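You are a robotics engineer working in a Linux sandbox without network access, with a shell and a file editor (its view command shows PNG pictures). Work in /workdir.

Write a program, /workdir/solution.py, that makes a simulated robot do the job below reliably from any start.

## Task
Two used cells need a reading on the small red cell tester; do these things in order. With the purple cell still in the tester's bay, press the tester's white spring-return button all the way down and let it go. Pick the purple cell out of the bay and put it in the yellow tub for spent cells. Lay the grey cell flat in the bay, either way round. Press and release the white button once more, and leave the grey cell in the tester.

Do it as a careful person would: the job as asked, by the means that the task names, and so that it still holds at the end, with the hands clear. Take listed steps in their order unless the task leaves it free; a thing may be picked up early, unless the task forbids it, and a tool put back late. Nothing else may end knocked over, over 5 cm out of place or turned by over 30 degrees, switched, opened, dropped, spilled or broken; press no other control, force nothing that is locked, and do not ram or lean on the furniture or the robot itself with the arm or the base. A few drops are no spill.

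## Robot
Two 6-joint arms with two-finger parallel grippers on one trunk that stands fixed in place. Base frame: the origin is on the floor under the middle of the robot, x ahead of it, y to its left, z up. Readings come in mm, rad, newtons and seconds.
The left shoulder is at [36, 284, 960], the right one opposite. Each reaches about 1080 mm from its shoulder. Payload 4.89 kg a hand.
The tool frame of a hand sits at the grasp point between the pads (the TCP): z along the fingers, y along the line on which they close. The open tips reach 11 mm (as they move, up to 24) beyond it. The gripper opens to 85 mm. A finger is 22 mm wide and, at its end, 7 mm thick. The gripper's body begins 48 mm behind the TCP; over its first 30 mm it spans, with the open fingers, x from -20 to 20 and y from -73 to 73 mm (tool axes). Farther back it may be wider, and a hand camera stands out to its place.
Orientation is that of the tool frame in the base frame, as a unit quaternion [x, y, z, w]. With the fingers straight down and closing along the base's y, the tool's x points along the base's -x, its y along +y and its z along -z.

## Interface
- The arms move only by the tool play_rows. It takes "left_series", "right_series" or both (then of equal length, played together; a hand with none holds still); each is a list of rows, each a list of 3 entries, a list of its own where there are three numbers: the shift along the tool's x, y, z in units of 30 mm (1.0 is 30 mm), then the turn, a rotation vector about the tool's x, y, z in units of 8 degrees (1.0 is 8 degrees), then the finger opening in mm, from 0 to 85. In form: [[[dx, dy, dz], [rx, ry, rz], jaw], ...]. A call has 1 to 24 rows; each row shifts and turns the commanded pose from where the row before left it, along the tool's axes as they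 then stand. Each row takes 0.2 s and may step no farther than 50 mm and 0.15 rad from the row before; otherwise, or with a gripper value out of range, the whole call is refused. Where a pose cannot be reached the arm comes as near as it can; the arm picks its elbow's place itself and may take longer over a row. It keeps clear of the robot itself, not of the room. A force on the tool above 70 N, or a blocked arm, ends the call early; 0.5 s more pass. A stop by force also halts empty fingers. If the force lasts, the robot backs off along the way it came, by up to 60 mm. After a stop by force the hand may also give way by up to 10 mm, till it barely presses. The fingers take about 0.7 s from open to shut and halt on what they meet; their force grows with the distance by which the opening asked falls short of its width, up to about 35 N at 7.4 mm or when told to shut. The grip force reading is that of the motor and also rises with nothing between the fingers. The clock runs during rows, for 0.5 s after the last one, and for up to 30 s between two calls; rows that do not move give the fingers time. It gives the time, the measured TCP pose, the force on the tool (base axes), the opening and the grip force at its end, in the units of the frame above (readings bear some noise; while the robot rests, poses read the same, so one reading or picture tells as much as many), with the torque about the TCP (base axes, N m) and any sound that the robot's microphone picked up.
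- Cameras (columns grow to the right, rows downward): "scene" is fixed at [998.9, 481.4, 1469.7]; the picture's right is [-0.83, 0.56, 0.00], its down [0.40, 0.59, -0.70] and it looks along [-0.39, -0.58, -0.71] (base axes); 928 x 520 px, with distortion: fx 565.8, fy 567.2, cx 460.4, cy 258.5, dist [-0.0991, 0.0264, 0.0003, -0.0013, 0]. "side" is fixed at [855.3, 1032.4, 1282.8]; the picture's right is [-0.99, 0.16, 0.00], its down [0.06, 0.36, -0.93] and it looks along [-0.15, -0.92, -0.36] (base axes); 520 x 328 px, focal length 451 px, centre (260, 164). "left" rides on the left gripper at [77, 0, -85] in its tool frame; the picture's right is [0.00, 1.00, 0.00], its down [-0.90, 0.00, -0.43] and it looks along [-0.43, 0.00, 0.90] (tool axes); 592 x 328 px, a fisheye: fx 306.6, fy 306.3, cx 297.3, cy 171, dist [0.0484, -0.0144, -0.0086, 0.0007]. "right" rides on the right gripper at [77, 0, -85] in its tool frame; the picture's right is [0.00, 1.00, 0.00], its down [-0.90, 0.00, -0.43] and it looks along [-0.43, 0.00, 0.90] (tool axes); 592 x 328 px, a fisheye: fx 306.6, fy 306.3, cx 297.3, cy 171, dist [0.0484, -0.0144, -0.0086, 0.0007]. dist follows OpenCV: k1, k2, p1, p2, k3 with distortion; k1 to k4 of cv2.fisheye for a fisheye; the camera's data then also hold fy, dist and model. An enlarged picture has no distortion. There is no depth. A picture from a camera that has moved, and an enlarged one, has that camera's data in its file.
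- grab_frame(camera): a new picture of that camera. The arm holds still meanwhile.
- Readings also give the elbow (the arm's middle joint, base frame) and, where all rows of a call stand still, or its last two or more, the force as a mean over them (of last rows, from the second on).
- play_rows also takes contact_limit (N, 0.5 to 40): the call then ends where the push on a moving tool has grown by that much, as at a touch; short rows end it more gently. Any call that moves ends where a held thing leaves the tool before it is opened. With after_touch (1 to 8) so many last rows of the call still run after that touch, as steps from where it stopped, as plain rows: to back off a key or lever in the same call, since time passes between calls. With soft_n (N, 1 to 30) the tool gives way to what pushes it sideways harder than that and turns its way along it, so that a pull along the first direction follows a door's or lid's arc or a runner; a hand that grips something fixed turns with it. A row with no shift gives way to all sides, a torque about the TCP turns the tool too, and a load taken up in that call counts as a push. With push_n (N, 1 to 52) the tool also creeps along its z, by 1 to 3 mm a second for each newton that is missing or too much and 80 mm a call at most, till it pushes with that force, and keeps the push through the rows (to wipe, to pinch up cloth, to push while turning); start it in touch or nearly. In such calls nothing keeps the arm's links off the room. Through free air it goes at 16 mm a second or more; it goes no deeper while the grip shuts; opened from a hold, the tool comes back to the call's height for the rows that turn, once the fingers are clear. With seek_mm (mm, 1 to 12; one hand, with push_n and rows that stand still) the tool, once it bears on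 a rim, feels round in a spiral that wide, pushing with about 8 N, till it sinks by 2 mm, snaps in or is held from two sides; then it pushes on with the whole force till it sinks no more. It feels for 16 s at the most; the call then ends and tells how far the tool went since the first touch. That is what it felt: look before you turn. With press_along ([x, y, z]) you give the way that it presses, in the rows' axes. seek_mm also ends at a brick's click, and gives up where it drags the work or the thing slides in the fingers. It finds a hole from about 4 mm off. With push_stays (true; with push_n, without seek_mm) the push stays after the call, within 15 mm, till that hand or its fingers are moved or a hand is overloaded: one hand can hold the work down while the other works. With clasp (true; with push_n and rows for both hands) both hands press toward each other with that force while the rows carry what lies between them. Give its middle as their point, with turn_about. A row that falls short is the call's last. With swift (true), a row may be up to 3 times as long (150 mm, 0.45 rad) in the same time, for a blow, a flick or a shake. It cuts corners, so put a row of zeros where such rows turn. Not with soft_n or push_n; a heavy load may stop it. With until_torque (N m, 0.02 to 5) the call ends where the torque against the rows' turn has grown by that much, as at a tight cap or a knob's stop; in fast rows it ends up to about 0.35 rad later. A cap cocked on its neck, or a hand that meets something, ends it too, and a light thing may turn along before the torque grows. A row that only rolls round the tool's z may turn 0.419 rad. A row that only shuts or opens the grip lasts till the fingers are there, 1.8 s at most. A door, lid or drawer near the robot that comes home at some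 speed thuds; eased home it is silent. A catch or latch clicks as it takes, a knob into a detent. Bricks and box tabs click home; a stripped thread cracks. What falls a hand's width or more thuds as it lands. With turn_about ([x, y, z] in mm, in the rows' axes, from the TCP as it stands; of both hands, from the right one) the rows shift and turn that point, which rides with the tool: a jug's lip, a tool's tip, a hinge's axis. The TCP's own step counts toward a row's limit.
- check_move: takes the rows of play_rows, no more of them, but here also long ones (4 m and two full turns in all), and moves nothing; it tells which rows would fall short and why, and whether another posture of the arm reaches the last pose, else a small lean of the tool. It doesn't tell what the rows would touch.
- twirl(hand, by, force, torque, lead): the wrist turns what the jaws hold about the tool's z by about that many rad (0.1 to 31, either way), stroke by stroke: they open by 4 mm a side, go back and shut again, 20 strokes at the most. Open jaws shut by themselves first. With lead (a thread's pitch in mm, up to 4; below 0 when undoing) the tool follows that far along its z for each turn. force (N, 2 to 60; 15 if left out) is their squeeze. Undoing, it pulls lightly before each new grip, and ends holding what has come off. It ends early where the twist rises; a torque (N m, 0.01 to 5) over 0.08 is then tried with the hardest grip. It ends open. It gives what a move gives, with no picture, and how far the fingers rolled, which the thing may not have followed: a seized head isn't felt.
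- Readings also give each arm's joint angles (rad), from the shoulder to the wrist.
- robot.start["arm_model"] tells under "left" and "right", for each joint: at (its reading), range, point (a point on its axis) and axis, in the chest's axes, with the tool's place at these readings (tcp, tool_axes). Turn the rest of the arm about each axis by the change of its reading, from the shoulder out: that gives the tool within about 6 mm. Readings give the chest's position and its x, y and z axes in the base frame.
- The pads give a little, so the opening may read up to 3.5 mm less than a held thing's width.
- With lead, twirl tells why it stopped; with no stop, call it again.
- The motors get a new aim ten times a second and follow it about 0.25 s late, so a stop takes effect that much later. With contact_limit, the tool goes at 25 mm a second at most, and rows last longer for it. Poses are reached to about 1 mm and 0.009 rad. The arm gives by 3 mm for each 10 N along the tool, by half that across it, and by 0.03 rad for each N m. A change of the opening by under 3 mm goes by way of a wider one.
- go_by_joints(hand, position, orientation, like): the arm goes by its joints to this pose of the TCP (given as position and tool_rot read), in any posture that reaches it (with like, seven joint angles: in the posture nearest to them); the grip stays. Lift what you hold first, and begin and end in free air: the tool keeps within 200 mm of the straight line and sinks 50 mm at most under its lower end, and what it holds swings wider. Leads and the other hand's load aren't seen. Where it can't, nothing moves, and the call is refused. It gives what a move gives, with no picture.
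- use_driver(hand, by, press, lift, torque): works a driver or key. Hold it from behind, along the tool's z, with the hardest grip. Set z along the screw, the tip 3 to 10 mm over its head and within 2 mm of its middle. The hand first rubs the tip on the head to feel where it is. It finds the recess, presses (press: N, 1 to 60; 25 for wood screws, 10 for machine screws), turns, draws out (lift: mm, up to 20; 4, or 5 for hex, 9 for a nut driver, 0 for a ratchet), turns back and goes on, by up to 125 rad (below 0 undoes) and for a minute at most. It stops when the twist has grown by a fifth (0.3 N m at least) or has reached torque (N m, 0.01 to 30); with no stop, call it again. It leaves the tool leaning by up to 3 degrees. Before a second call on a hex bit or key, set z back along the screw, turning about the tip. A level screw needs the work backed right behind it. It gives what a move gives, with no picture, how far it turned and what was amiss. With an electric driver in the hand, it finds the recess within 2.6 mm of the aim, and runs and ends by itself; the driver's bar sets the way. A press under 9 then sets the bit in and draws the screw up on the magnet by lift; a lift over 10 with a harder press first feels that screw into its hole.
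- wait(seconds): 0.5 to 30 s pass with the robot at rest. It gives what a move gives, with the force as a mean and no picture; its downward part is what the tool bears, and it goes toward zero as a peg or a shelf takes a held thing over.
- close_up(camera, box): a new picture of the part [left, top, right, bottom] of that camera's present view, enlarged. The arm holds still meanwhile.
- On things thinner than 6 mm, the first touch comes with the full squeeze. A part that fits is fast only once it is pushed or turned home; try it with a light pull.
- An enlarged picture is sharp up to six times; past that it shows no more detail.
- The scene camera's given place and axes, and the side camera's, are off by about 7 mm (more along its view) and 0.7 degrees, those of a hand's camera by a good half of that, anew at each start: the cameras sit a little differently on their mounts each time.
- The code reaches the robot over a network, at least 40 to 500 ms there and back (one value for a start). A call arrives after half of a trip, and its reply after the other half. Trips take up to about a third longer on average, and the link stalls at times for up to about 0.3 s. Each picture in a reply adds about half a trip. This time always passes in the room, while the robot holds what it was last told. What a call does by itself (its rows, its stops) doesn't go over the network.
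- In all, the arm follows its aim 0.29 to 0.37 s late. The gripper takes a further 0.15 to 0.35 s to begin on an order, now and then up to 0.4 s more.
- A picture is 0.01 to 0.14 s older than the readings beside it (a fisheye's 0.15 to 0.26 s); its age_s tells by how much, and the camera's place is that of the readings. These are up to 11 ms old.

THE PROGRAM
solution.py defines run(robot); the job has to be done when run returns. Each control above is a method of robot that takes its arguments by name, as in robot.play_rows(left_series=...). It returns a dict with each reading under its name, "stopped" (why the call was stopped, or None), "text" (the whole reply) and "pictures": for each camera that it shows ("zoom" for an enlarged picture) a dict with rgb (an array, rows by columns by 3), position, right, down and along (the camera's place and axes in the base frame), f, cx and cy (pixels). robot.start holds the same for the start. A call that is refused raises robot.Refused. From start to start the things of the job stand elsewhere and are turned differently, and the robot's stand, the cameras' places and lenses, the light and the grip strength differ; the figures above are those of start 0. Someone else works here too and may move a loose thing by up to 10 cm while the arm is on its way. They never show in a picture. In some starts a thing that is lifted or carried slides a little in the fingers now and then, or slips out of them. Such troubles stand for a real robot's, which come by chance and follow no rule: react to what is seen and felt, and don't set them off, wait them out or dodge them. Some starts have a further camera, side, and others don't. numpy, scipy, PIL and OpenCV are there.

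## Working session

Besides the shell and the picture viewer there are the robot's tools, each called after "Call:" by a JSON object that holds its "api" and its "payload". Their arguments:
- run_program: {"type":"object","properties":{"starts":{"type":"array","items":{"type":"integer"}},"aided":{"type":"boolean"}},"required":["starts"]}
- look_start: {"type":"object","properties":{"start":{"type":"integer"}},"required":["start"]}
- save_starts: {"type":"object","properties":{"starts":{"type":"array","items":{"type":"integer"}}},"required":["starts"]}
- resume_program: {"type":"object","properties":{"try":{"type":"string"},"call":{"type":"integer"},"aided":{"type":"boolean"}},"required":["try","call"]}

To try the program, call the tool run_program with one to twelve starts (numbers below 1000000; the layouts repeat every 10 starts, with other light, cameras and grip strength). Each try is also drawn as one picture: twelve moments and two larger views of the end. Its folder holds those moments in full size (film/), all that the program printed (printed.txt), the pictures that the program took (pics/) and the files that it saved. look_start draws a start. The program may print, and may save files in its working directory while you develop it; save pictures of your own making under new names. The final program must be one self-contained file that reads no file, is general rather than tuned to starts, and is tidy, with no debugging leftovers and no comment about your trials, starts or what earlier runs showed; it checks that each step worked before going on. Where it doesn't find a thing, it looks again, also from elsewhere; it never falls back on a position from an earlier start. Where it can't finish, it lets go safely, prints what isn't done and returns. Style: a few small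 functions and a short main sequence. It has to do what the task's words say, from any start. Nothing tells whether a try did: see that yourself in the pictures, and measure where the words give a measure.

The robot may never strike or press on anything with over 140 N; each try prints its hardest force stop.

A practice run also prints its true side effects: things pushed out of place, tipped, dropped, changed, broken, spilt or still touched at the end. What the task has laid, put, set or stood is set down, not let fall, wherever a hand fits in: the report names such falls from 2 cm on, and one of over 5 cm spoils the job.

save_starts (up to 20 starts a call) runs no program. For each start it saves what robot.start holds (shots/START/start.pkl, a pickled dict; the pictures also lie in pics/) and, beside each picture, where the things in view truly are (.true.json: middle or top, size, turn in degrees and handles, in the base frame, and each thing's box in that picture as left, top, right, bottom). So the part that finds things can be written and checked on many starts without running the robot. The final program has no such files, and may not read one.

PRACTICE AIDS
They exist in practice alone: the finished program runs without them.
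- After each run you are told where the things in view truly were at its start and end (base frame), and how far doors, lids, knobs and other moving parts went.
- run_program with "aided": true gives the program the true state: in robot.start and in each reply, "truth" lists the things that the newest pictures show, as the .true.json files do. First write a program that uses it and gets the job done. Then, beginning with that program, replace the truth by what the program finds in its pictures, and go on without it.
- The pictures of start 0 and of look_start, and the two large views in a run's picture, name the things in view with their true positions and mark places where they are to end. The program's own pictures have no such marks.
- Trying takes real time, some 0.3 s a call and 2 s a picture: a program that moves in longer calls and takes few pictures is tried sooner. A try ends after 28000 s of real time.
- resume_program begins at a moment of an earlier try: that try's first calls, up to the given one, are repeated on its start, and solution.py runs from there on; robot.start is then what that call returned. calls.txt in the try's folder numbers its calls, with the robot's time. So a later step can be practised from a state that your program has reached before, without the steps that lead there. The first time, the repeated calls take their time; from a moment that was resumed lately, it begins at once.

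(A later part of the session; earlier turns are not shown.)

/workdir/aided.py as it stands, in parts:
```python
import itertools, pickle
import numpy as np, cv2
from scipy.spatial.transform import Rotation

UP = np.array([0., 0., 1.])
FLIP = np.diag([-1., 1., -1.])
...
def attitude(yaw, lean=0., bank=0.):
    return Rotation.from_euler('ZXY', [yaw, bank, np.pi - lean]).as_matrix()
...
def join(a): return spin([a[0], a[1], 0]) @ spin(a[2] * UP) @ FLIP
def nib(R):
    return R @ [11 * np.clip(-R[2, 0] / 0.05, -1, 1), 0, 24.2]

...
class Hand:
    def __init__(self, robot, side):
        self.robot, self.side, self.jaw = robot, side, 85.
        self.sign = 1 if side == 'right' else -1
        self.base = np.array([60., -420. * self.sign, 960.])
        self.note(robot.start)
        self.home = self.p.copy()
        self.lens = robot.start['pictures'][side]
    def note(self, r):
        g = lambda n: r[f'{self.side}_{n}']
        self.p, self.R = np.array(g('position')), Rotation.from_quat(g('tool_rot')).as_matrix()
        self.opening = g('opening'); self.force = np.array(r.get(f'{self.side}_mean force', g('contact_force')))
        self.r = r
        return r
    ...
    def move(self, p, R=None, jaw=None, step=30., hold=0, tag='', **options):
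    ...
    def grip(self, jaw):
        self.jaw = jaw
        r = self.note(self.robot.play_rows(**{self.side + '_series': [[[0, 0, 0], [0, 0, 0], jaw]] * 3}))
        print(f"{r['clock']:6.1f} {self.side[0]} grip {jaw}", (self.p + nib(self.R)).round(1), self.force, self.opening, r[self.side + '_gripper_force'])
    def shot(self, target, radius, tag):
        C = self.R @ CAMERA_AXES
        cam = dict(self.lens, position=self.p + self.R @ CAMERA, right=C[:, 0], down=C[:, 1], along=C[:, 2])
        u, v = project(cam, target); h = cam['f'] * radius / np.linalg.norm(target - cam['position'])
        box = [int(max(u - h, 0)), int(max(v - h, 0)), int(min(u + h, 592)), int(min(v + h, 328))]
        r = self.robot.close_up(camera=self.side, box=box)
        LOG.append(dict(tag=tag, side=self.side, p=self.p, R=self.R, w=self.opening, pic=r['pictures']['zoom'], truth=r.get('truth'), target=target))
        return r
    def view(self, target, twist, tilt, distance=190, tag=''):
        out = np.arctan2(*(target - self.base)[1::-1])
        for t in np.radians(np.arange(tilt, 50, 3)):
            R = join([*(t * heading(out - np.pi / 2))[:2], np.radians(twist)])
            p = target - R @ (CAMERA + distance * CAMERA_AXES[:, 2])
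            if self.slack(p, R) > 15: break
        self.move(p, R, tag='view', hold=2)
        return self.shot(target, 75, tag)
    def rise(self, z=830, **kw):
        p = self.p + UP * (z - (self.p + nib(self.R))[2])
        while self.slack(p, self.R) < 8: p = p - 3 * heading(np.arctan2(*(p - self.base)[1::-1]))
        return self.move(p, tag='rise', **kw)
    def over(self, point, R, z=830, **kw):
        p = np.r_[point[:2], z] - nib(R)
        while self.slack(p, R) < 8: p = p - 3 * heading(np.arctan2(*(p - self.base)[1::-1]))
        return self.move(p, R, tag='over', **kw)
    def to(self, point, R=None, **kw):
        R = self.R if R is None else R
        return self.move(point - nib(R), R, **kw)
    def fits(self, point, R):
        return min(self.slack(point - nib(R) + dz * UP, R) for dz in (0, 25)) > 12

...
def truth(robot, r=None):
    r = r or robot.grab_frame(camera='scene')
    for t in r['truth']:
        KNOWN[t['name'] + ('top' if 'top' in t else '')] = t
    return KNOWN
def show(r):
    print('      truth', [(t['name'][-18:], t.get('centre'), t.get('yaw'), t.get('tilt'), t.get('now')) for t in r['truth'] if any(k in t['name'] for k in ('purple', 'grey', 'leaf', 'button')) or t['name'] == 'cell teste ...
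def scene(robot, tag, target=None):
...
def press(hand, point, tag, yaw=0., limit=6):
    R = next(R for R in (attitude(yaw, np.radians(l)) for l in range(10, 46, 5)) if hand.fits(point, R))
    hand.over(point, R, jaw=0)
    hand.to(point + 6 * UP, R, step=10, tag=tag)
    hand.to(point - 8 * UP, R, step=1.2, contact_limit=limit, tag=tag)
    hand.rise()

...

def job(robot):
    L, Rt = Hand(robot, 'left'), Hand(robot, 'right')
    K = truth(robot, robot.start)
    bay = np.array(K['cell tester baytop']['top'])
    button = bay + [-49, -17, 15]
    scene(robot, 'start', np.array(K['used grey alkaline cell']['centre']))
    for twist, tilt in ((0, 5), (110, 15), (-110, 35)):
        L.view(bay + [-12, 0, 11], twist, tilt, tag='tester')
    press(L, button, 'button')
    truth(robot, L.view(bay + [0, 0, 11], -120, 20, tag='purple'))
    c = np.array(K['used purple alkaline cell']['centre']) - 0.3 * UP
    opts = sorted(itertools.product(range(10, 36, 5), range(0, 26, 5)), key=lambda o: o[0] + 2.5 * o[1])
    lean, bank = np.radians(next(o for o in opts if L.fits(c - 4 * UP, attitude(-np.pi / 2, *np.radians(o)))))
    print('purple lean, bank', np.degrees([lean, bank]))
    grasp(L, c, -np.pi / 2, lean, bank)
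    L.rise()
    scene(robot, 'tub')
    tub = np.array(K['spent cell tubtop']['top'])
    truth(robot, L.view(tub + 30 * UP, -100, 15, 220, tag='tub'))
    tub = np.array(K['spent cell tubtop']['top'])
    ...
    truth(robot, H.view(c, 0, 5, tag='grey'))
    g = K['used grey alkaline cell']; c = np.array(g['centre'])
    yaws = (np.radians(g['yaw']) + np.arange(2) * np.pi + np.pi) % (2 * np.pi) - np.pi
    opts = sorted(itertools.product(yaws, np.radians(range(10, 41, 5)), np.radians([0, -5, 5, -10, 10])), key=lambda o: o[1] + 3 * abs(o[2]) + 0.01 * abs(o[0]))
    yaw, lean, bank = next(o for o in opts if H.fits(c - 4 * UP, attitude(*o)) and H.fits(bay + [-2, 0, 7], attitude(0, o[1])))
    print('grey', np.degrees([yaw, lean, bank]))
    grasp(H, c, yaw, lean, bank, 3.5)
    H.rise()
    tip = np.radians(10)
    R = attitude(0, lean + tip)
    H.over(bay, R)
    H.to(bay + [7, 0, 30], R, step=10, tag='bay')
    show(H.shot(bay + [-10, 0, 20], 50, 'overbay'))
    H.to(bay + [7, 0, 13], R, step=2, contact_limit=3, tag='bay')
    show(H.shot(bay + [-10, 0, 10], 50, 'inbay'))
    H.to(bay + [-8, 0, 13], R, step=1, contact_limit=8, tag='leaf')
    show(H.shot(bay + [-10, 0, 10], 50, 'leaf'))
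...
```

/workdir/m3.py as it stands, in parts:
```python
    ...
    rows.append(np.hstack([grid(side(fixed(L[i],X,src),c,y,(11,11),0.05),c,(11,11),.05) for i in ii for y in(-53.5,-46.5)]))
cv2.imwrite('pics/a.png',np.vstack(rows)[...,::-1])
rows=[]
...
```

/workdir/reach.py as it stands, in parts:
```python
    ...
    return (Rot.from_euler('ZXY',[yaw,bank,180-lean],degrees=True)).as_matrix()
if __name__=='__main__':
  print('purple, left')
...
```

Call:
{"api": "run_program", "payload": {"starts": [3], "aided": true}}

```text
start 3: the program ran to its end; ended at 165 s after 84 calls; force stops 0; side effects: none; picture: runs/006_start3/film.png
truly, at the start (base frame, mm): cell tester test button middle [913.0, -17.0, 773.0], slid to -0.0 (shut 0.0, open 2.0); used purple alkaline cell middle [962.0, 0.0, 776.0], turned -90.0 degrees; spent cell tub top [805.0, 203.0, 752.0], turned -103.0 degrees; used grey alkaline cell middle [829.0, -83.0, 757.0], turned -21.0 degrees; cell tester bay top [962.0, 0.0, 762.0], turned -90.0 degrees; spent alkaline cell middle [781.0, 208.0, 759.0], turned -103.0 degrees; spent cell tub middle [805.0, 203.0, 775.0], turned -103.0 degrees; spent alkaline cell middle [796.0, 205.0, 759.0], turned -103.0 degrees
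truly, at the end (base frame, mm): cell tester test button middle [904.0, -17.0, 773.0], slid to -0.0 (shut 0.0, open 2.0); used purple alkaline cell middle [814.0, 203.0, 767.0], turned -15.0 degrees; spent cell tub top [805.0, 203.0, 752.0], turned -103.0 degrees; used grey alkaline cell middle [954.0, 1.0, 776.0], turned 0.0 degrees; cell tester bay top [953.0, 0.0, 762.0], turned -90.0 degrees; spent alkaline cell middle [781.0, 208.0, 759.0], turned -103.0 degrees; spent cell tub middle [805.0, 203.0, 775.0], turned -103.0 degrees; spent alkaline cell middle [796.0, 205.0, 759.0], turned -103.0 degrees
truly, parts that move: cell tester test button slides from 0 (shut) to 2 (open) mm: -0 at the start, -0 to 2.3 on the way, -0 at the end; speed knob turns from 0 (shut) to 270 (open) degrees: 0 at the start, 0 to 0 on the way, 0 at the end; fan rig switch slides from 0 (shut) to 8 (open) mm: 0 at the start, 0 to 0 on the way, 0 at the end; fan rig shaft turns from 0 (shut) to 360 (open) degrees: 0 at the start, 0 to 0 on the way, 0 at the end; contact leaf slides from 0 (shut) to 3 (open) mm: -0 at the start, -0 to -0 on the way, -0 at the end
 773.0], None, None, -0.0), ('rple alkaline cell', [814.0, 203.0, 767.0], -15.0, 31, None), ('grey alkaline cell', [954.0, 0.0, 776.0], 0.0, 15, None), ('contact leaf', [928.0, 0.0, 770.0], None, None, -0.0), ('cell tester', [941.0, 0.0, 763.0], -90.0, 0, None)]
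 128.9 r grip 24 [9.539e+02 6.000e-01 7.731e+02] [ 0.18 -0.09  0.31] 24.1 0.1
 130.9 r rise      nib [9.541e+02 4.000e-01 8.291e+02] err [ 0.2 -0.2 -0.9] F [-0.2 -0.5  0.6] w 24.1 slack 19  
 135.6 r view      nib [945.8 -19.9 832.4] err [-0.6 -0.   0.8] F [ 0.  -0.   0.1] w 24.1 slack 34  
      truth [('tester test button', [904.0, -17.0, 773.0], None, None, -0.0), ('rple alkaline cell', [814.0, 203.0, 767.0], -15.0, 31, None), ('grey alkaline cell', [954.0, 1.0, 776.0], 0.0, 16, None), ('contact leaf', [928.0, 0.0, 770.0], None, None, -0.0), ('cell tester', [941.0, 0.0, 763.0], -90.0, 0, None)]
 140.1 r over      nib [961.7  -0.  829.4] err [-0.2  0.1 -0.6] F [-1.  -0.3  0.5] w 0.0 slack 12  
 141.9 r seat      nib [ 9.624e+02 -2.000e-01  7.847e+02] err [ 0.5 -0.1  1.7] F [-1.  -0.9  3. ] w 0.0 slack 15  
 144.0 r seat      nib [9.624e+02 2.000e-01 7.848e+02] err [ 0.4  0.3 15.8] F [-0.5  0.4  0.8] w 0.0 slack 15 stopped in row 7 (right hand): the force on the tool changed by as much as  
 145.2 r rise      nib [ 9.621e+02 -3.000e-01  8.291e+02] err [-0.3 -0.5 -0.9] F [ 0.  -0.3  0. ] w 0.0 slack 12  
 149.8 r view      nib [940.8 -15.1 830.7] err [ 0.2 -0.4  0.2] F [ 0.1 -0.1  0.1] w 85.3 slack 31  
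      truth [('tester test button', [904.0, -17.0, 773.0], None, None, -0.0), ('rple alkaline cell', [814.0, 203.0, 767.0], -15.0, 31, None), ('grey alkaline cell', [954.0, 1.0, 776.0], 0.0, 16, None), ('contact leaf', [928.0, 0.0, 770.0], None, None, -0.0), ('cell tester', [941.0, 0.0, 763.0], -90.0, 0, None)]
 154.3 r over      nib [913.2 -16.5 830.1] err [0.2 0.5 0.1] F [-0.5  1.   0.3] w 0.0 slack 26  
 156.1 r button    nib [912.6 -17.6 782.5] err [-0.4 -0.7 -0.5] F [0.  0.6 1.2] w 0.0 slack 31  
 159.3 r button    nib [912.9 -16.2 772.5] err [-0.1  1.   3.5] F [-0.6 -0.3  5.1] w 0.0 slack 32  
 160.6 r rise      nib [913.1 -16.  826.5] err [ 0.2  0.2 -3.5] F [-0.2  0.9 -0.3] w 0.0 slack 24  
 164.6 r           nib [ 526.8 -185.1 1013.1] err [-1.5  0.7 -0.9] F [ 0.1  0.1 -0.6] w 85.0 slack 300  
      truth [('tester test button', [904.0, -17.0, 773.0], None, None, -0.0), ('rple alkaline cell', [814.0, 203.0, 767.0], -15.0, 31, None), ('grey alkaline cell', [954.0, 1.0, 776.0], 0.0, 16, None)]
```

```bash
cd /workdir; cut -c1-260 runs/006_start3/printed.txt
```

```text
      truth [('tester test button', [913.0, -17.0, 773.0], None, None, -0.0), ('rple alkaline cell', [962.0, 0.0, 776.0], -90.0, 0, None), ('grey alkaline cell', [829.0, -83.0, 757.0], -21.0, 0, None)]
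   4.8 l view      nib [920.6   6.4 829.6] err [-0.4  0.3 -0.9] F [ 0.1 -0.4  0.6] w 85.4 slack 17  
   9.5 l view      nib [931.5  13.4 832. ] err [ 1.  -0.7  0.6] F [0.3 0.1 0.1] w 85.4 slack 31  
  18.4 l view      nib [922.8  30.  823.1] err [-0.1 -0.1 -0.5] F [-0.1  0.   0.1] w 85.4 slack 115  
  22.9 l over      nib [912.9 -16.3 829.7] err [-0.2  0.6 -0.3] F [ 0.4 -0.8 -0.4] w 0.2 slack 10  
  24.7 l button    nib [913.2 -16.9 783.2] err [0.1 0.1 0.2] F [-0.1 -0.4 -0.1] w 0.2 slack 15  
  28.1 l button    nib [913.1 -17.5 774.3] err [ 0.1 -0.3  5.3] F [ 0.8 -0.1  1.7] w 0.2 slack 16 stopped in row 12 (left hand): the force on the tool changed by as much as  [('heard', 'click')]
  29.3 l rise      nib [912.8 -16.3 828.3] err [-0.3  1.1 -1.7] F [-0.1  0.1 -0.1] w 0.2 slack 10  
  34.1 l view      nib [941.9   6.6 833.7] err [ 0.2 -0.9  1.7] F [ 0.2 -0.4 -0. ] w 0.2 slack 33  
purple lean, bank [20. 15.]
  36.2 l over      nib [ 9.550e+02 -1.000e-01  8.292e+02] err [-0.1 -0.1 -0.8] F [-0.4 -0.2 -0.6] w 25.8 slack 21  
  38.0 l pre       nib [ 9.585e+02 -2.000e-01  7.891e+02] err [-0.  -0.1 -0.1] F [ 0.5 -0.2 -0.2] w 25.8 slack 21  
      truth [('tester test button', [913.0, -17.0, 773.0], None, None, -0.0), ('rple alkaline cell', [962.0, 0.0, 776.0], -90.0, 0, None), ('grey alkaline cell', [829.0, -83.0, 757.0], -21.0, 0, None), ('contact leaf', [937.0, 0.0, 770.0], None, None, -0.0), (
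  40.9 l down      nib [9.633e+02 2.000e-01 7.724e+02] err [0.2 0.2 0.6] F [ 0.   0.4 -0.7] w 25.8 slack 18  
  42.7 l grip 0 [9.633e+02 1.000e-01 7.724e+02] [ 0.   -0.01  0.01] 14.3 37.8
  44.3 l lift      nib [963.1   0.  796.6] err [ 0.   0.1 -0.2] F [ 0.6 -0.2 -0.3] w 14.3 slack 16  
      truth [('tester test button', [913.0, -17.0, 773.0], None, None, -0.0), ('rple alkaline cell', [962.0, 0.0, 800.0], -90.0, 0, None), ('grey alkaline cell', [829.0, -83.0, 757.0], -21.0, 0, None), ('contact leaf', [937.0, 0.0, 770.0], None, None, -0.0), (
  45.8 l rise      nib [ 9.633e+02 -2.000e-01  8.301e+02] err [ 0.2 -0.2  0.1] F [ 0.8 -0.4  0.5] w 14.3 slack 14  
      truth [('tester test button', [913.0, -17.0, 773.0], None, None, -0.0), ('rple alkaline cell', [962.0, 0.0, 833.0], -90.0, 0, None), ('grey alkaline cell', [829.0, -83.0, 757.0], -21.0, 0, None), ('contact leaf', [937.0, 0.0, 770.0], None, None, -0.0), (
  49.3 l view      nib [786.1 232.8 868.7] err [-0.8 -0.9  0.6] F [-0.5  0.3  0.2] w 14.3 slack 228  
  53.1 l over      nib [807.6 202.7 830.2] err [0.5 0.  0.2] F [-0.4  0.3 -0.5] w 14.3 slack 220  
  54.5 l tub       nib [806.8 203.2 809.8] err [-0.2  0.7 -0.2] F [-0.2  0.1  0. ] w 14.3 slack 223  
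      truth [('tester test button', [913.0, -17.0, 773.0], None, None, -0.0), ('rple alkaline cell', [807.0, 203.0, 813.0], -13.0, 16, None), ('grey alkaline cell', [829.0, -83.0, 757.0], -21.0, 0, None), ('contact leaf', [937.0, 0.0, 770.0], None, None, -0.0)
  58.7 l tub       nib [805.9 203.5 770. ] err [-1.1  1.   6. ] F [ 0.3  0.6 -1.1] w 14.3 slack 226 stopped in row 16 (left hand): the force on the tool changed by as much as  
      truth [('tester test button', [913.0, -17.0, 773.0], None, None, -0.0), ('rple alkaline cell', [806.0, 203.0, 773.0], -13.0, 16, None), ('grey alkaline cell', [829.0, -83.0, 757.0], -21.0, 0, None), ('cell tester', [950.0, 0.0, 763.0], -90.0, 0, None)]
  60.8 l grip 22 [806.  203.6 770. ] [0.23 0.05 0.03] 22.2 0.1
  63.0 l rise      nib [806.9 203.7 829.6] err [ 0.9  0.1 -0.4] F [ 0.1 -0.5  1.4] w 22.2 slack 222  
  67.4 l view      nib [778.2 216.6 848.2] err [-0.5 -0.7  1.2] F [ 0.1 -0.1  0.2] w 22.2 slack 257  
      truth [('tester test button', [913.0, -17.0, 773.0], None, None, -0.0), ('rple alkaline cell', [814.0, 203.0, 767.0], -15.0, 31, None), ('grey alkaline cell', [829.0, -83.0, 757.0], -21.0, 0, None), ('cell tester', [950.0, 0.0, 763.0], -90.0, 0, None)]
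  72.1 l           nib [ 630.7  266.6 1037.3] err [ 0.7  0.8 -0.9] F [ 1.   0.9 -0.9] w 85.2 slack 231  
      truth [('tester test button', [913.0, -17.0, 773.0], None, None, -0.0), ('rple alkaline cell', [814.0, 203.0, 767.0], -15.0, 31, None), ('grey alkaline cell', [829.0, -83.0, 757.0], -21.0, 0, None)]
  76.8 r view      nib [921.   -6.8 830.6] err [ 0.  -0.5  0.1] F [0.7 0.2 0. ] w 85.2 slack 17  
  81.8 r view      nib [938.9 -15.7 833.9] err [0.1 0.5 0.4] F [ 0.  -0.1 -0.1] w 85.2 slack 18  
  90.7 r view      nib [916.5 -20.4 821.7] err [ 0.5  0.5 -0.2] F [-0.1 -0.2 -0. ] w 85.2 slack 112  
  93.2 r view      nib [807.1 -97.5 814.3] err [ 0.6 -0.6  0. ] F [-0.6 -0.4  0. ] w 85.2 slack 189  
  98.3 r view      nib [807.1 -84.2 819. ] err [-1.1  0.9  0.7] F [-0.1 -0.1 -0.1] w 85.2 slack 112  
grey [-21.  25.   0.]
 100.3 r over      nib [829.2 -83.3 830.6] err [ 0.1 -0.3  0.6] F [ 0.6 -0.1  0.1] w 25.8 slack 148  
 102.4 r pre       nib [829.  -83.6 770.9] err [-0.1 -0.5 -0.6] F [-0.2 -1.6  0.4] w 25.8 slack 152  
      truth [('tester test button', [913.0, -17.0, 773.0], None, None, -0.0), ('rple alkaline cell', [814.0, 203.0, 767.0], -15.0, 31, None), ('grey alkaline cell', [829.0, -83.0, 757.0], -21.0, 0, None), ('cell tester', [950.0, 0.0, 763.0], -90.0, 0, None)]
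 105.3 r down      nib [829.6 -82.8 753.8] err [0.7 0.2 0.3] F [-0.2 -0.2 -0.1] w 25.8 slack 153  
 107.3 r grip 0 [829.6 -82.9 753.8] [-0.03 -0.08  0.  ] 14.2 37.9
 109.1 r lift      nib [828.1 -83.  778. ] err [-1.1 -0.1 -0.5] F [-0.2  0.2 -0.3] w 14.2 slack 152  
      truth [('tester test button', [913.0, -17.0, 773.0], None, None, -0.0), ('rple alkaline cell', [814.0, 203.0, 767.0], -15.0, 31, None), ('grey alkaline cell', [828.0, -83.0, 781.0], -21.0, 2, None), ('cell tester', [950.0, 0.0, 763.0], -90.0, 0, None)]
 110.6 r rise      nib [828.5 -83.  830.6] err [0.4 0.  0.6] F [ 0.   0.3 -0.2] w 14.2 slack 151  
 112.6 r over      nib [961.2   0.  829.2] err [-0.6  0.  -0.7] F [ 0.4 -0.5 -0.3] w 14.2 slack 43  
 114.2 r bay       nib [9.697e+02 1.000e-01 7.917e+02] err [ 0.7  0.2 -0.3] F [ 0.1 -0.5 -0.5] w 14.2 slack 38  
      truth [('tester test button', [913.0, -17.0, 773.0], None, None, -0.0), ('rple alkaline cell', [814.0, 203.0, 767.0], -15.0, 31, None), ('grey alkaline cell', [969.0, 0.0, 795.0], 0.0, 10, None), ('contact leaf', [937.0, 0.0, 770.0], None, None, -0.0), (
 117.1 r bay       nib [9.694e+02 4.000e-01 7.759e+02] err [0.4 0.5 0.9] F [-1.2 -0.3  0.2] w 14.2 slack 38  
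      truth [('tester test button', [913.0, -17.0, 773.0], None, None, -0.0), ('rple alkaline cell', [814.0, 203.0, 767.0], -15.0, 31, None), ('grey alkaline cell', [969.0, 0.0, 779.0], 0.0, 10, None), ('contact leaf', [937.0, 0.0, 770.0], None, None, -0.0), (
 121.4 r leaf      nib [9.547e+02 8.000e-01 7.748e+02] err [ 0.8  0.8 -0.2] F [ 0.7 -1.6  0.2] w 14.2 slack 51  
      truth [('tester test button', [904.0, -17.0, 773.0], None, None, -0.0), ('rple alkaline cell', [814.0, 203.0, 767.0], -15.0, 31, None), ('grey alkaline cell', [954.0, 1.0, 778.0], 0.0, 10, None), ('contact leaf', [929.0, 0.0, 770.0], None, None, -0.0), (
 124.7 r level     nib [9.541e+02 8.000e-01 7.738e+02] err [ 0.1 -0.2  3.1] F [0.7 1.4 5.3] w 14.2 slack 22  
      truth [('tester test button', [904.0, -17.0, 773.0], None, None, -0.0), ('rple alkaline cell', [814.0, 203.0, 767.0], -15.0, 31, None), ('grey alkaline cell', [954.0, 1.0, 777.0], 0.0, 12, None), ('contact leaf', [929.0, 0.0, 770.0], None, None, 0.0), ('
 126.8 r sink      nib [9.539e+02 5.000e-01 7.730e+02] err [ 0.1 -0.4  7.3] F [0.6 0.3 1.8] w 14.2 slack 22 stopped in row 6 (right hand): the force on the tool changed by as much as  
      truth [('tester test button', [904.0, -17.0, 773.0], None, None, -0.0), ('rple alkaline cell', [814.0, 203.0, 767.0], -15.0, 31, None), ('grey alkaline cell', [954.0, 0.0, 776.0], 0.0, 15, None), ('contact leaf', [928.0, 0.0, 770.0], None, None, -0.0), (
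 128.9 r grip 24 [9.539e+02 6.000e-01 7.731e+02] [ 0.18 -0.09  0.31] 24.1 0.1
 130.9 r rise      nib [9.541e+02 4.000e-01 8.291e+02] err [ 0.2 -0.2 -0.9] F [-0.2 -0.5  0.6] w 24.1 slack 19  
 135.6 r view      nib [945.8 -19.9 832.4] err [-0.6 -0.   0.8] F [ 0.  -0.   0.1] w 24.1 slack 34  
      truth [('tester test button', [904.0, -17.0, 773.0], None, None, -0.0), ('rple alkaline cell', [814.0, 203.0, 767.0], -15.0, 31, None), ('grey alkaline cell', [954.0, 1.0, 776.0], 0.0, 16, None), ('contact leaf', [928.0, 0.0, 770.0], None, None, -0.0), (
 140.1 r over      nib [961.7  -0.  829.4] err [-0.2  0.1 -0.6] F [-1.  -0.3  0.5] w 0.0 slack 12  
 141.9 r seat      nib [ 9.624e+02 -2.000e-01  7.847e+02] err [ 0.5 -0.1  1.7] F [-1.  -0.9  3. ] w 0.0 slack 15  
 144.0 r seat      nib [9.624e+02 2.000e-01 7.848e+02] err [ 0.4  0.3 15.8] F [-0.5  0.4  0.8] w 0.0 slack 15 stopped in row 7 (right hand): the force on the tool changed by as much as  
 145.2 r rise      nib [ 9.621e+02 -3.000e-01  8.291e+02] err [-0.3 -0.5 -0.9] F [ 0.  -0.3  0. ] w 0.0 slack 12  
 149.8 r view      nib [940.8 -15.1 830.7] err [ 0.2 -0.4  0.2] F [ 0.1 -0.1  0.1] w 85.3 slack 31  
      truth [('tester test button', [904.0, -17.0, 773.0], None, None, -0.0), ('rple alkaline cell', [814.0, 203.0, 767.0], -15.0, 31, None), ('grey alkaline cell', [954.0, 1.0, 776.0], 0.0, 16, None), ('contact leaf', [928.0, 0.0, 770.0], None, None, -0.0), (
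 154.3 r over      nib [913.2 -16.5 830.1] err [0.2 0.5 0.1] F [-0.5  1.   0.3] w 0.0 slack 26  
 156.1 r button    nib [912.6 -17.6 782.5] err [-0.4 -0.7 -0.5] F [0.  0.6 1.2] w 0.0 slack 31  
 159.3 r button    nib [912.9 -16.2 772.5] err [-0.1  1.   3.5] F [-0.6 -0.3  5.1] w 0.0 slack 32  
 160.6 r rise      nib [913.1 -16.  826.5] err [ 0.2  0.2 -3.5] F [-0.2  0.9 -0.3] w 0.0 slack 24  
 164.6 r           nib [ 526.8 -185.1 1013.1] err [-1.5  0.7 -0.9] F [ 0.1  0.1 -0.6] w 85.0 slack 300  
      truth [('tester test button', [904.0, -17.0, 773.0], None, None, -0.0), ('rple alkaline cell', [814.0, 203.0, 767.0], -15.0, 31, None), ('grey alkaline cell', [954.0, 1.0, 776.0], 0.0, 16, None)]
```

```bash
cd /workdir; cat > sheet.py <<'E'
import pickle,sys,cv2,numpy as np
def sheet(ims,out,cols=4,size=440,labels=None,gamma=0.75):
    T=[]
    for k,im in enumerate(ims):
        s=size/max(im.shape[:2]);im=cv2.resize(im,None,fx=s,fy=s,interpolation=cv2.INTER_AREA if s<1 else cv2.INTER_CUBIC)
        t=np.zeros((size,size,3),np.uint8);t[:im.shape[0],:im.shape[1]]=(255*(im[:size,:size]/255.)**gamma)
        if labels: cv2.putText(t,str(labels[k]),(4,14),0,0.5,(255,255,0))
        T.append(t)
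    while len(T)%cols:T.append(T[0]*0)
    cv2.imwrite(out,np.vstack([np.hstack(T[i:i+cols]) for i in range(0,len(T),cols)])[...,::-1])
if __name__=='__main__':
    L=pickle.load(open(sys.argv[1]+'/log.pkl','rb'))
    tags=sys.argv[2:]
    L=[(i,l) for i,l in enumerate(L) if not tags or l['tag'] in tags]
    sheet([l['pic']['rgb'] for i,l in L],'pics/a.png',cols=6 if len(L)>12 else 4,size=300 if len(L)>12 else 400,labels=[f"{i} {l['tag']}" for i,l in L])
E
python3 sheet.py runs/006_start3; sed -n '50,70p' runs/006_start3/calls.txt
```

```text
50 102.4 s play_rows
51 102.6 s close_up
52 105.3 s play_rows
53 107.3 s play_rows
54 109.1 s play_rows
55 109.3 s close_up
56 110.6 s play_rows
57 112.6 s play_rows
58 114.2 s play_rows
59 114.4 s close_up
60 117.1 s play_rows
61 117.3 s close_up
62 121.4 s play_rows
63 121.6 s close_up
64 124.7 s play_rows
65 124.9 s close_up
66 126.8 s play_rows
67 127.0 s close_up
68 128.9 s play_rows
69 130.9 s play_rows
70 135.6 s play_rows
```

View /workdir/pics/a.png

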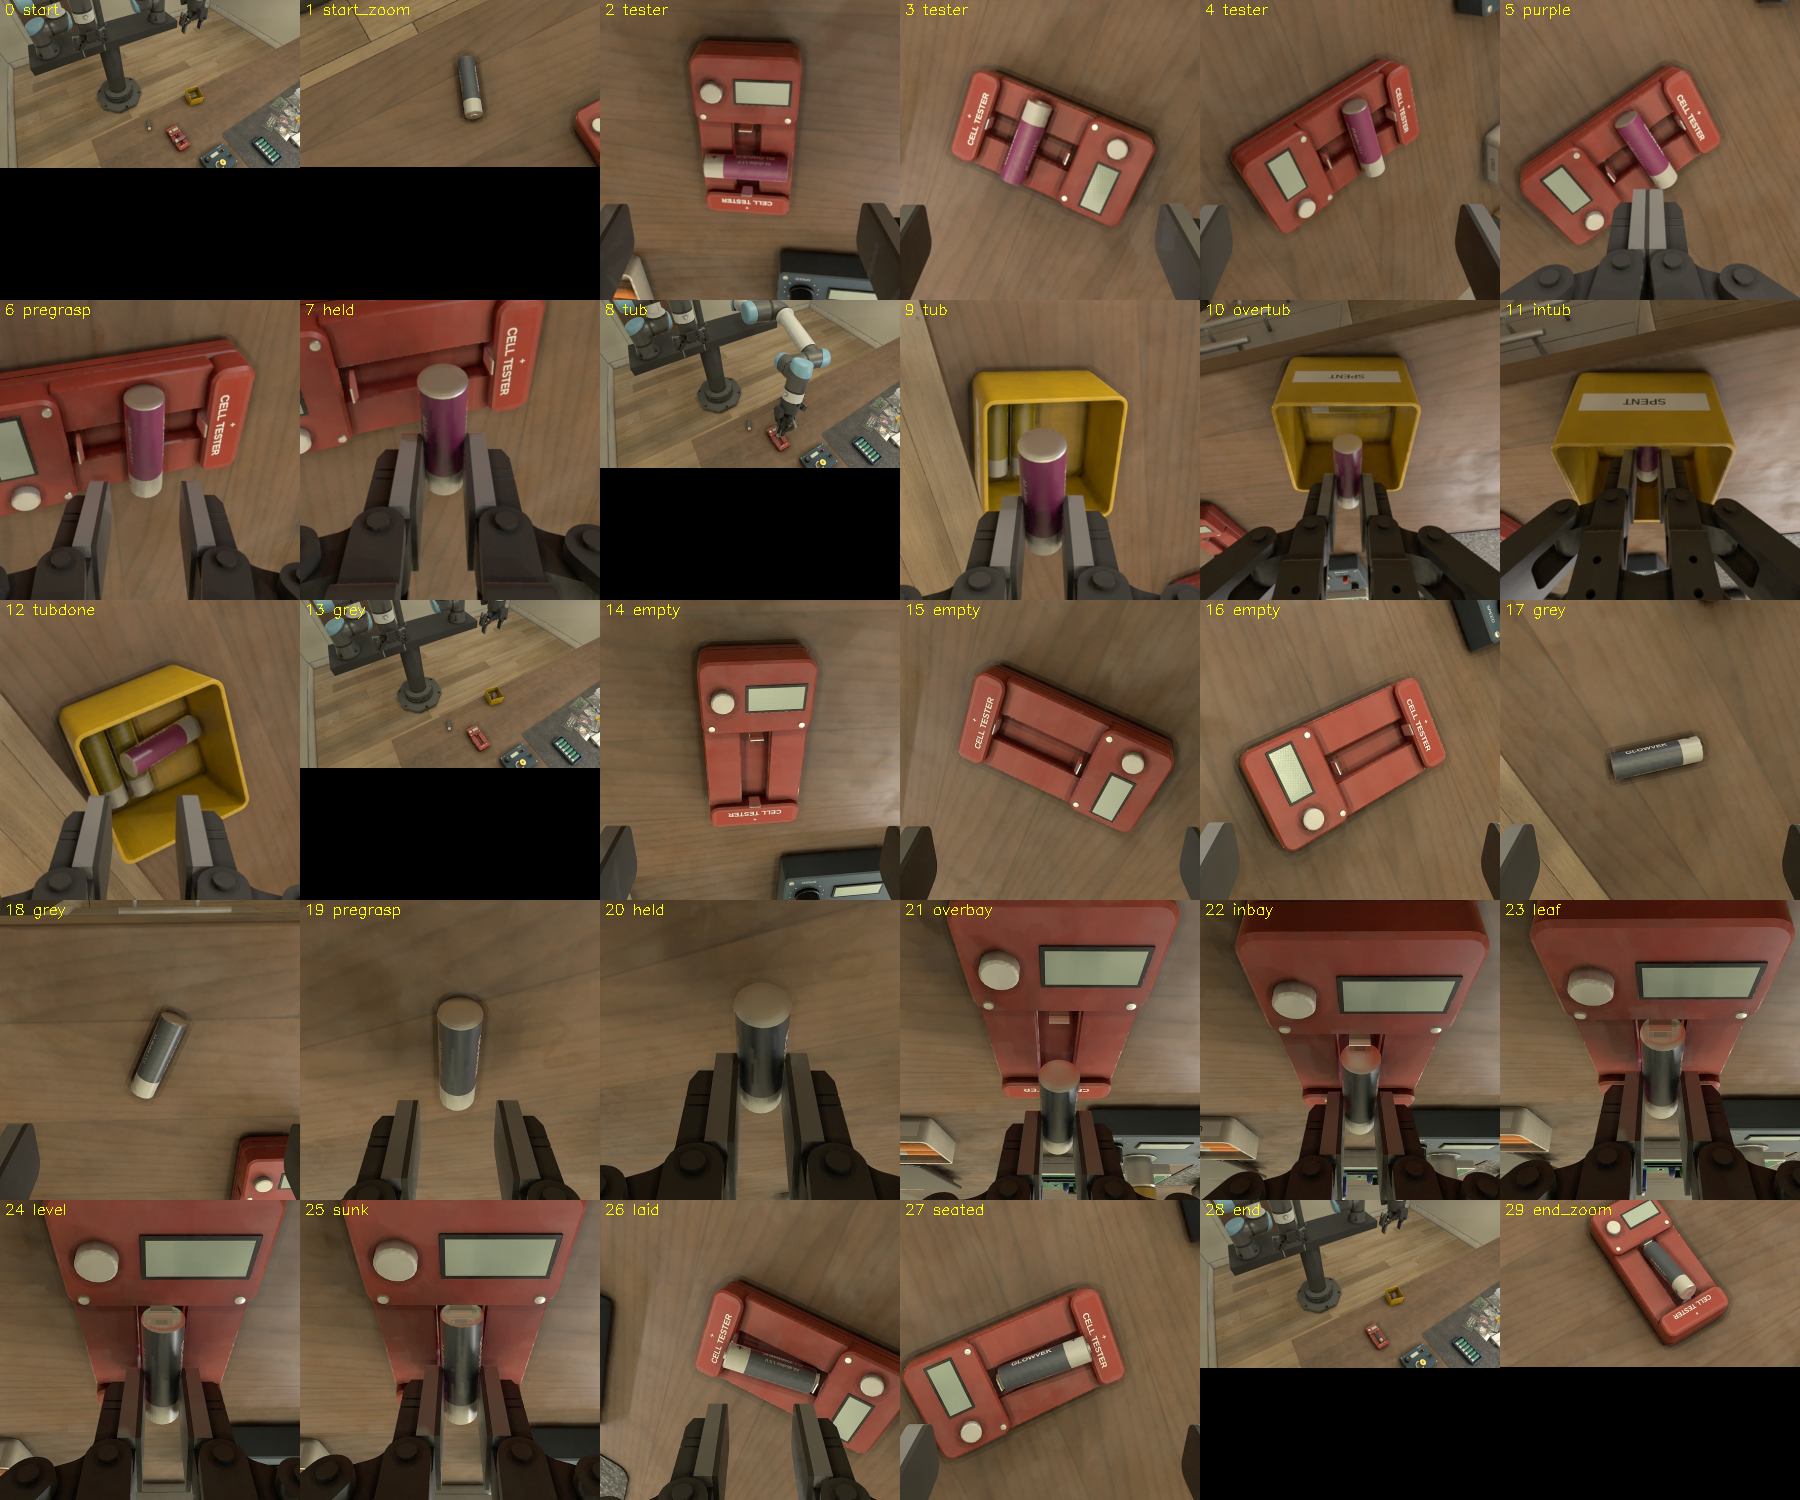

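```bash
cd /workdir; python3 - <<'E'
import pickle
s=open('aided.py').read()
p=pickle.load(open('shots/3/start.pkl','rb'))['pictures']['right']
lens={k:(list(map(float,p[k])) if k=='dist' else p[k]) for k in('f','fy','cx','cy','dist','model')}
s=s.replace("robot.start['pictures'][side]",repr(lens))
s=s[:s.index('def job(')]
s=s.replace("import itertools, pickle\nimport numpy as np, cv2","import itertools, pickle\nimport numpy as np, cv2\nnp.set_printoptions(suppress=True)")
s=s.replace("if any(k in t['name'] for k in ('purple', 'grey', 'leaf', 'button'))","if any(k in t['name'] for k in ('grey', 'leaf'))")
open('exp0.py','w').write(s)
E
cat exp0.py > solution.py; cat >> solution.py <<'E'
def job(robot):
    H = Hand(robot,'right'); H.jaw=0
    bay=np.array([962.,0,762]); lean=np.radians(25)
    def rel(d,**kw):
        H.rel=np.array(d,float)
        n=int(np.linalg.norm(d)/0.7)+1
        rows=[[(H.R.T@np.array(d)/n/30).tolist(),[0,0,0],H.jaw]]*n+[[[0,0,0],[0,0,0],H.jaw]]*3
        r=H.note(robot.play_rows(right_series=rows,**kw))
        print('rel',d,(H.p+nib(H.R)).round(1),'F',H.force,r['right_wrist_torque'],r['stopped'],r.get('heard'))
        show(robot.grab_frame(camera='right'))
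    R=attitude(0,lean+np.radians(14))
    H.to(bay+[7,0,20],R,step=3)
    H.to(bay+[5,0,13],R,step=1)
    rel([0,0,-2]);rel([0,0,-2])
    for i in range(6):
        rel([-1.2,0,-0.4])
    for i in range(3):
        rel([-1.2,0,0])
    show(H.shot(bay + [-10, 0, 10], 50, 'sunk'))
E
```

```text
(no output)
```

Call:
{"api": "resume_program", "payload": {"try": "runs/006_start3", "call": 58, "aided": true}}

```text
start 3: the program ran to its end; ended at 140 s after 25 calls; force stops 0; side effects: cell tester is still touched; used cell2 is still touched; picture: runs/007_start3/film.png
truly, at the start (base frame, mm): cell tester test button middle [913.0, -17.0, 773.0], slid to -0.0 (shut 0.0, open 2.0); used purple alkaline cell middle [962.0, 0.0, 776.0], turned -90.0 degrees; spent cell tub top [805.0, 203.0, 752.0], turned -103.0 degrees; used grey alkaline cell middle [829.0, -83.0, 757.0], turned -21.0 degrees; cell tester bay top [962.0, 0.0, 762.0], turned -90.0 degrees; spent alkaline cell middle [781.0, 208.0, 759.0], turned -103.0 degrees; spent cell tub middle [805.0, 203.0, 775.0], turned -103.0 degrees; spent alkaline cell middle [796.0, 205.0, 759.0], turned -103.0 degrees
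truly, at the end (base frame, mm): cell tester test button middle [907.0, -17.0, 773.0], slid to -0.0 (shut 0.0, open 2.0); used purple alkaline cell middle [814.0, 202.0, 767.0], turned -14.0 degrees; spent cell tub top [805.0, 203.0, 752.0], turned -103.0 degrees; used grey alkaline cell middle [956.0, 0.0, 772.0], turned 0.0 degrees; cell tester bay top [956.0, 0.0, 762.0], turned -90.0 degrees; contact leaf middle [929.0, 0.0, 770.0], slid to 1.8 (shut 0.0, open 3.0); cell tester middle [944.0, 0.0, 763.0], turned -90.0 degrees; speed knob middle [1095.0, 44.0, 782.0], turned to 0.0 degrees (shut 0.0, open 270.0); fan rig middle [1120.0, 90.0, 783.0], turned -90.0 degrees; fan rig switch middle [1099.0, 130.0, 779.0], slid to 0.0 (shut 0.0, open 8.0); fan rig shaft middle [1138.0, 76.0, 821.0], turned to 0.0 degrees (shut 0.0, open 360.0); tray of used cells middle [1140.0, -135.0, 761.0], turned -90.0 degrees; rechargeable cell middle [1149.0, -135.0, 759.0], turned -90.0 degrees; spent cell tub middle [805.0, 203.0, 775.0], turned -103.0 degrees; rechargeable cell middle [1167.0, -135.0, 759.0], turned -90.0 degrees; spent alkaline cell middle [796.0, 205.0, 759.0], turned -103.0 degrees
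truly, parts that move: cell tester test button slides from 0 (shut) to 2 (open) mm: -0 at the start, -0 to 2.3 on the way, -0 at the end; speed knob turns from 0 (shut) to 270 (open) degrees: 0 at the start, 0 to 0 on the way, 0 at the end; fan rig switch slides from 0 (shut) to 8 (open) mm: 0 at the start, 0 to 0 on the way, 0 at the end; fan rig shaft turns from 0 (shut) to 360 (open) degrees: 0 at the start, 0 to 0 on the way, 0 at the end; contact leaf slides from 0 (shut) to 3 (open) mm: -0 at the start, -0 to 1.9 on the way, 1.8 at the end
 776.0], 0.0, 17, None), ('contact leaf', [937.0, 0.0, 770.0], None, None, -0.0), ('cell tester', [950.0, 0.0, 763.0], -90.0, 0, None)]
rel [-1.2, 0, -0.4] [965.5   0.5 772.7] F [ 0.81 -0.23  4.25] [0.0, 0.0, 0.03] None None
      truth [('grey alkaline cell', [964.0, 0.0, 776.0], 0.0, 16, None), ('contact leaf', [937.0, 0.0, 770.0], None, None, -0.0), ('cell tester', [950.0, 0.0, 763.0], -90.0, 0, None)]
rel [-1.2, 0, -0.4] [964.4  -0.1 772.4] F [1.81 0.27 5.49] [0.02, -0.02, 0.0] None None
      truth [('grey alkaline cell', [963.0, 0.0, 776.0], 0.0, 16, None), ('contact leaf', [937.0, 0.0, 770.0], None, None, -0.0), ('cell tester', [950.0, 0.0, 763.0], -90.0, 0, None)]
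rel [-1.2, 0, -0.4] [963.6  -0.1 772.3] F [3.7  0.96 5.14] [0.0, -0.07, 0.02] None None
      truth [('grey alkaline cell', [963.0, 0.0, 776.0], 0.0, 16, None), ('contact leaf', [937.0, 0.0, 770.0], None, None, 0.4), ('cell tester', [950.0, 0.0, 763.0], -90.0, 0, None)]
rel [-1.2, 0, -0.4] [962.7  -0.1 772.5] F [ 3.45 -0.07  4.9 ] [0.02, -0.07, 0.05] None None
      truth [('grey alkaline cell', [962.0, 0.0, 776.0], 0.0, 16, None), ('contact leaf', [936.0, 0.0, 770.0], None, None, 0.6), ('cell tester', [949.0, 0.0, 763.0], -90.0, 0, None)]
rel [-1.2, 0, -0.4] [961.4  -0.3 771.9] F [ 2.89 -0.79  6.44] [-0.05, -0.01, 0.0] None None
      truth [('grey alkaline cell', [961.0, 0.0, 775.0], 0.0, 15, None), ('contact leaf', [935.0, 0.0, 770.0], None, None, 1.2), ('cell tester', [948.0, 0.0, 763.0], -90.0, 0, None)]
rel [-1.2, 0, 0] [959.5  -0.4 769.3] F [ 1.79 -0.63  2.72] [-0.06, -0.01, 0.02] None None
      truth [('grey alkaline cell', [959.0, 0.0, 773.0], 0.0, 9, None), ('contact leaf', [932.0, 0.0, 770.0], None, None, 1.9), ('cell tester', [947.0, 0.0, 763.0], -90.0, 0, None)]
rel [-1.2, 0, 0] [958.5   0.3 768.5] F [ 2.55 -0.86  2.54] [-0.04, -0.02, 0.02] None None
      truth [('grey alkaline cell', [958.0, 0.0, 772.0], 0.0, 7, None), ('contact leaf', [931.0, 0.0, 770.0], None, None, 1.8), ('cell tester', [946.0, 0.0, 763.0], -90.0, 0, None)]
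rel [-1.2, 0, 0] [956.4   0.6 768.2] F [ 1.02 -0.29  1.12] [-0.03, 0.02, -0.01] None None
      truth [('grey alkaline cell', [956.0, 0.0, 772.0], 0.0, 7, None), ('contact leaf', [929.0, 0.0, 770.0], None, None, 1.8), ('cell tester', [944.0, 0.0, 763.0], -90.0, 0, None)]
      truth [('grey alkaline cell', [956.0, 0.0, 772.0], 0.0, 7, None), ('contact leaf', [929.0, 0.0, 770.0], None, None, 1.8), ('cell tester', [944.0, 0.0, 763.0], -90.0, 0, None)]
```

```bash
cd /workdir; python3 - <<'E'
s=open('aided.py').read()
s=s.replace("import numpy as np, cv2","import numpy as np, cv2\nnp.set_printoptions(suppress=True)")
s=s.replace("[(t['name'][-18:], t.get('centre'), t.get('yaw'), t.get('tilt'), t.get('now')) for t in r['truth'] if any(k in t['name'] for k in ('purple', 'grey', 'leaf', 'button')) or t['name'] == 'cell tester']",
 "' | '.join(f\"{t['name'][5:11]} {t.get('centre')} {t.get('yaw', '')} {t.get('tilt', t.get('now'))}\" for t in sorted(r['truth'], key=lambda t: t['name']) if any(k in t['name'] for k in ('purple', 'grey', 'leaf')) or t['name'] == 'cell tester')")
i=s.index("    tip = np.radians(10)")
s=s[:i]+'''    R = attitude(0, lean + np.radians(5))
    H.over(bay, R)
    H.to(bay + [7, 0, 30], R, step=10, tag='bay')
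    r = H.shot(bay + [-10, 0, 20], 70, 'overbay'); show(r); truth(robot, r)
    bay = np.array(K['cell tester baytop']['top'])
    off = (H.p + nib(H.R))[0] - K['used grey alkaline cell']['centre'][0]
    H.to(bay + [6 + off, 0, 22], R, step=10, tag='bay')
    H.to(bay + [6 + off, 0, 8], R, step=1.5, contact_limit=10, tag='lay')
    show(H.shot(bay + [-10, 0, 10], 50, 'inbay'))
    H.grip(24)
    H.rise(step=10, jaw=24.)
    for attempt in range(3):
        H.jaw = 85.
        r = H.view(bay + [0, 0, 11], 100, 20, tag='laid'); show(r); truth(robot, r)
        bay = np.array(K['cell tester baytop']['top']); g = K['used grey alkaline cell']
        if g['centre'][2] < 770.5: break
        gap = g['centre'][0] - bay[0]
        point = np.array([min(g['centre'][0] + 9, bay[0] + 17), bay[1], 786])
        R = next(R for R in (attitude(0, np.radians(l)) for l in range(20, 46, 5)) if H.fits(point, R))
        H.over(point, R, jaw=0)
        H.to(point + 6 * UP, R, step=10, tag='seat')
        H.to(point - 12 * UP, R, step=1.2, contact_limit=3, tag='touch')
        n = H.p + nib(H.R)
        def rel(d):
            k = int(np.linalg.norm(d) / 1.0) + 1
            rows = [[(H.R.T @ np.array(d) / k / 30).tolist(), [0, 0, 0], 0]] * k + [[[0, 0, 0], [0, 0, 0], 0]] * 2
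            r = H.note(robot.play_rows(right_series=rows))
            print('   rel', d, (H.p + nib(H.R)).round(1), 'F', H.force, r['stopped'], r.get('heard'))
            show(robot.grab_frame(camera='right'))
        rel([0, 0, -5])
        for i in range(int((gap + 6) / 2) + 1): rel([-2, 0, -0.3])
        H.to(H.p + nib(H.R) - 12 * UP, step=1.2, contact_limit=12, tag='home')
        H.rise()
    button = bay + [-49, -17, 15]
    press(H, button, 'button')
    H.move(H.home, FLIP, jaw=85)
    scene(robot, 'end', bay)
'''
s=s.replace("""    press(L, button, 'button')
""","""    bay = np.array(truth(robot)['cell tester baytop']['top']); button = bay + [-49, -17, 15]
    press(L, button, 'button')
    L.jaw = 85.
""")
s=s.replace("sorted(itertools.product(range(10, 36, 5), range(0, 26, 5))","sorted(itertools.product(range(10, 36, 5), range(0, 31, 5))")
open('aided.py','w').write(s)
E
cp aided.py solution.py; python3 -c "import solution"
```

```text
(no output)
```

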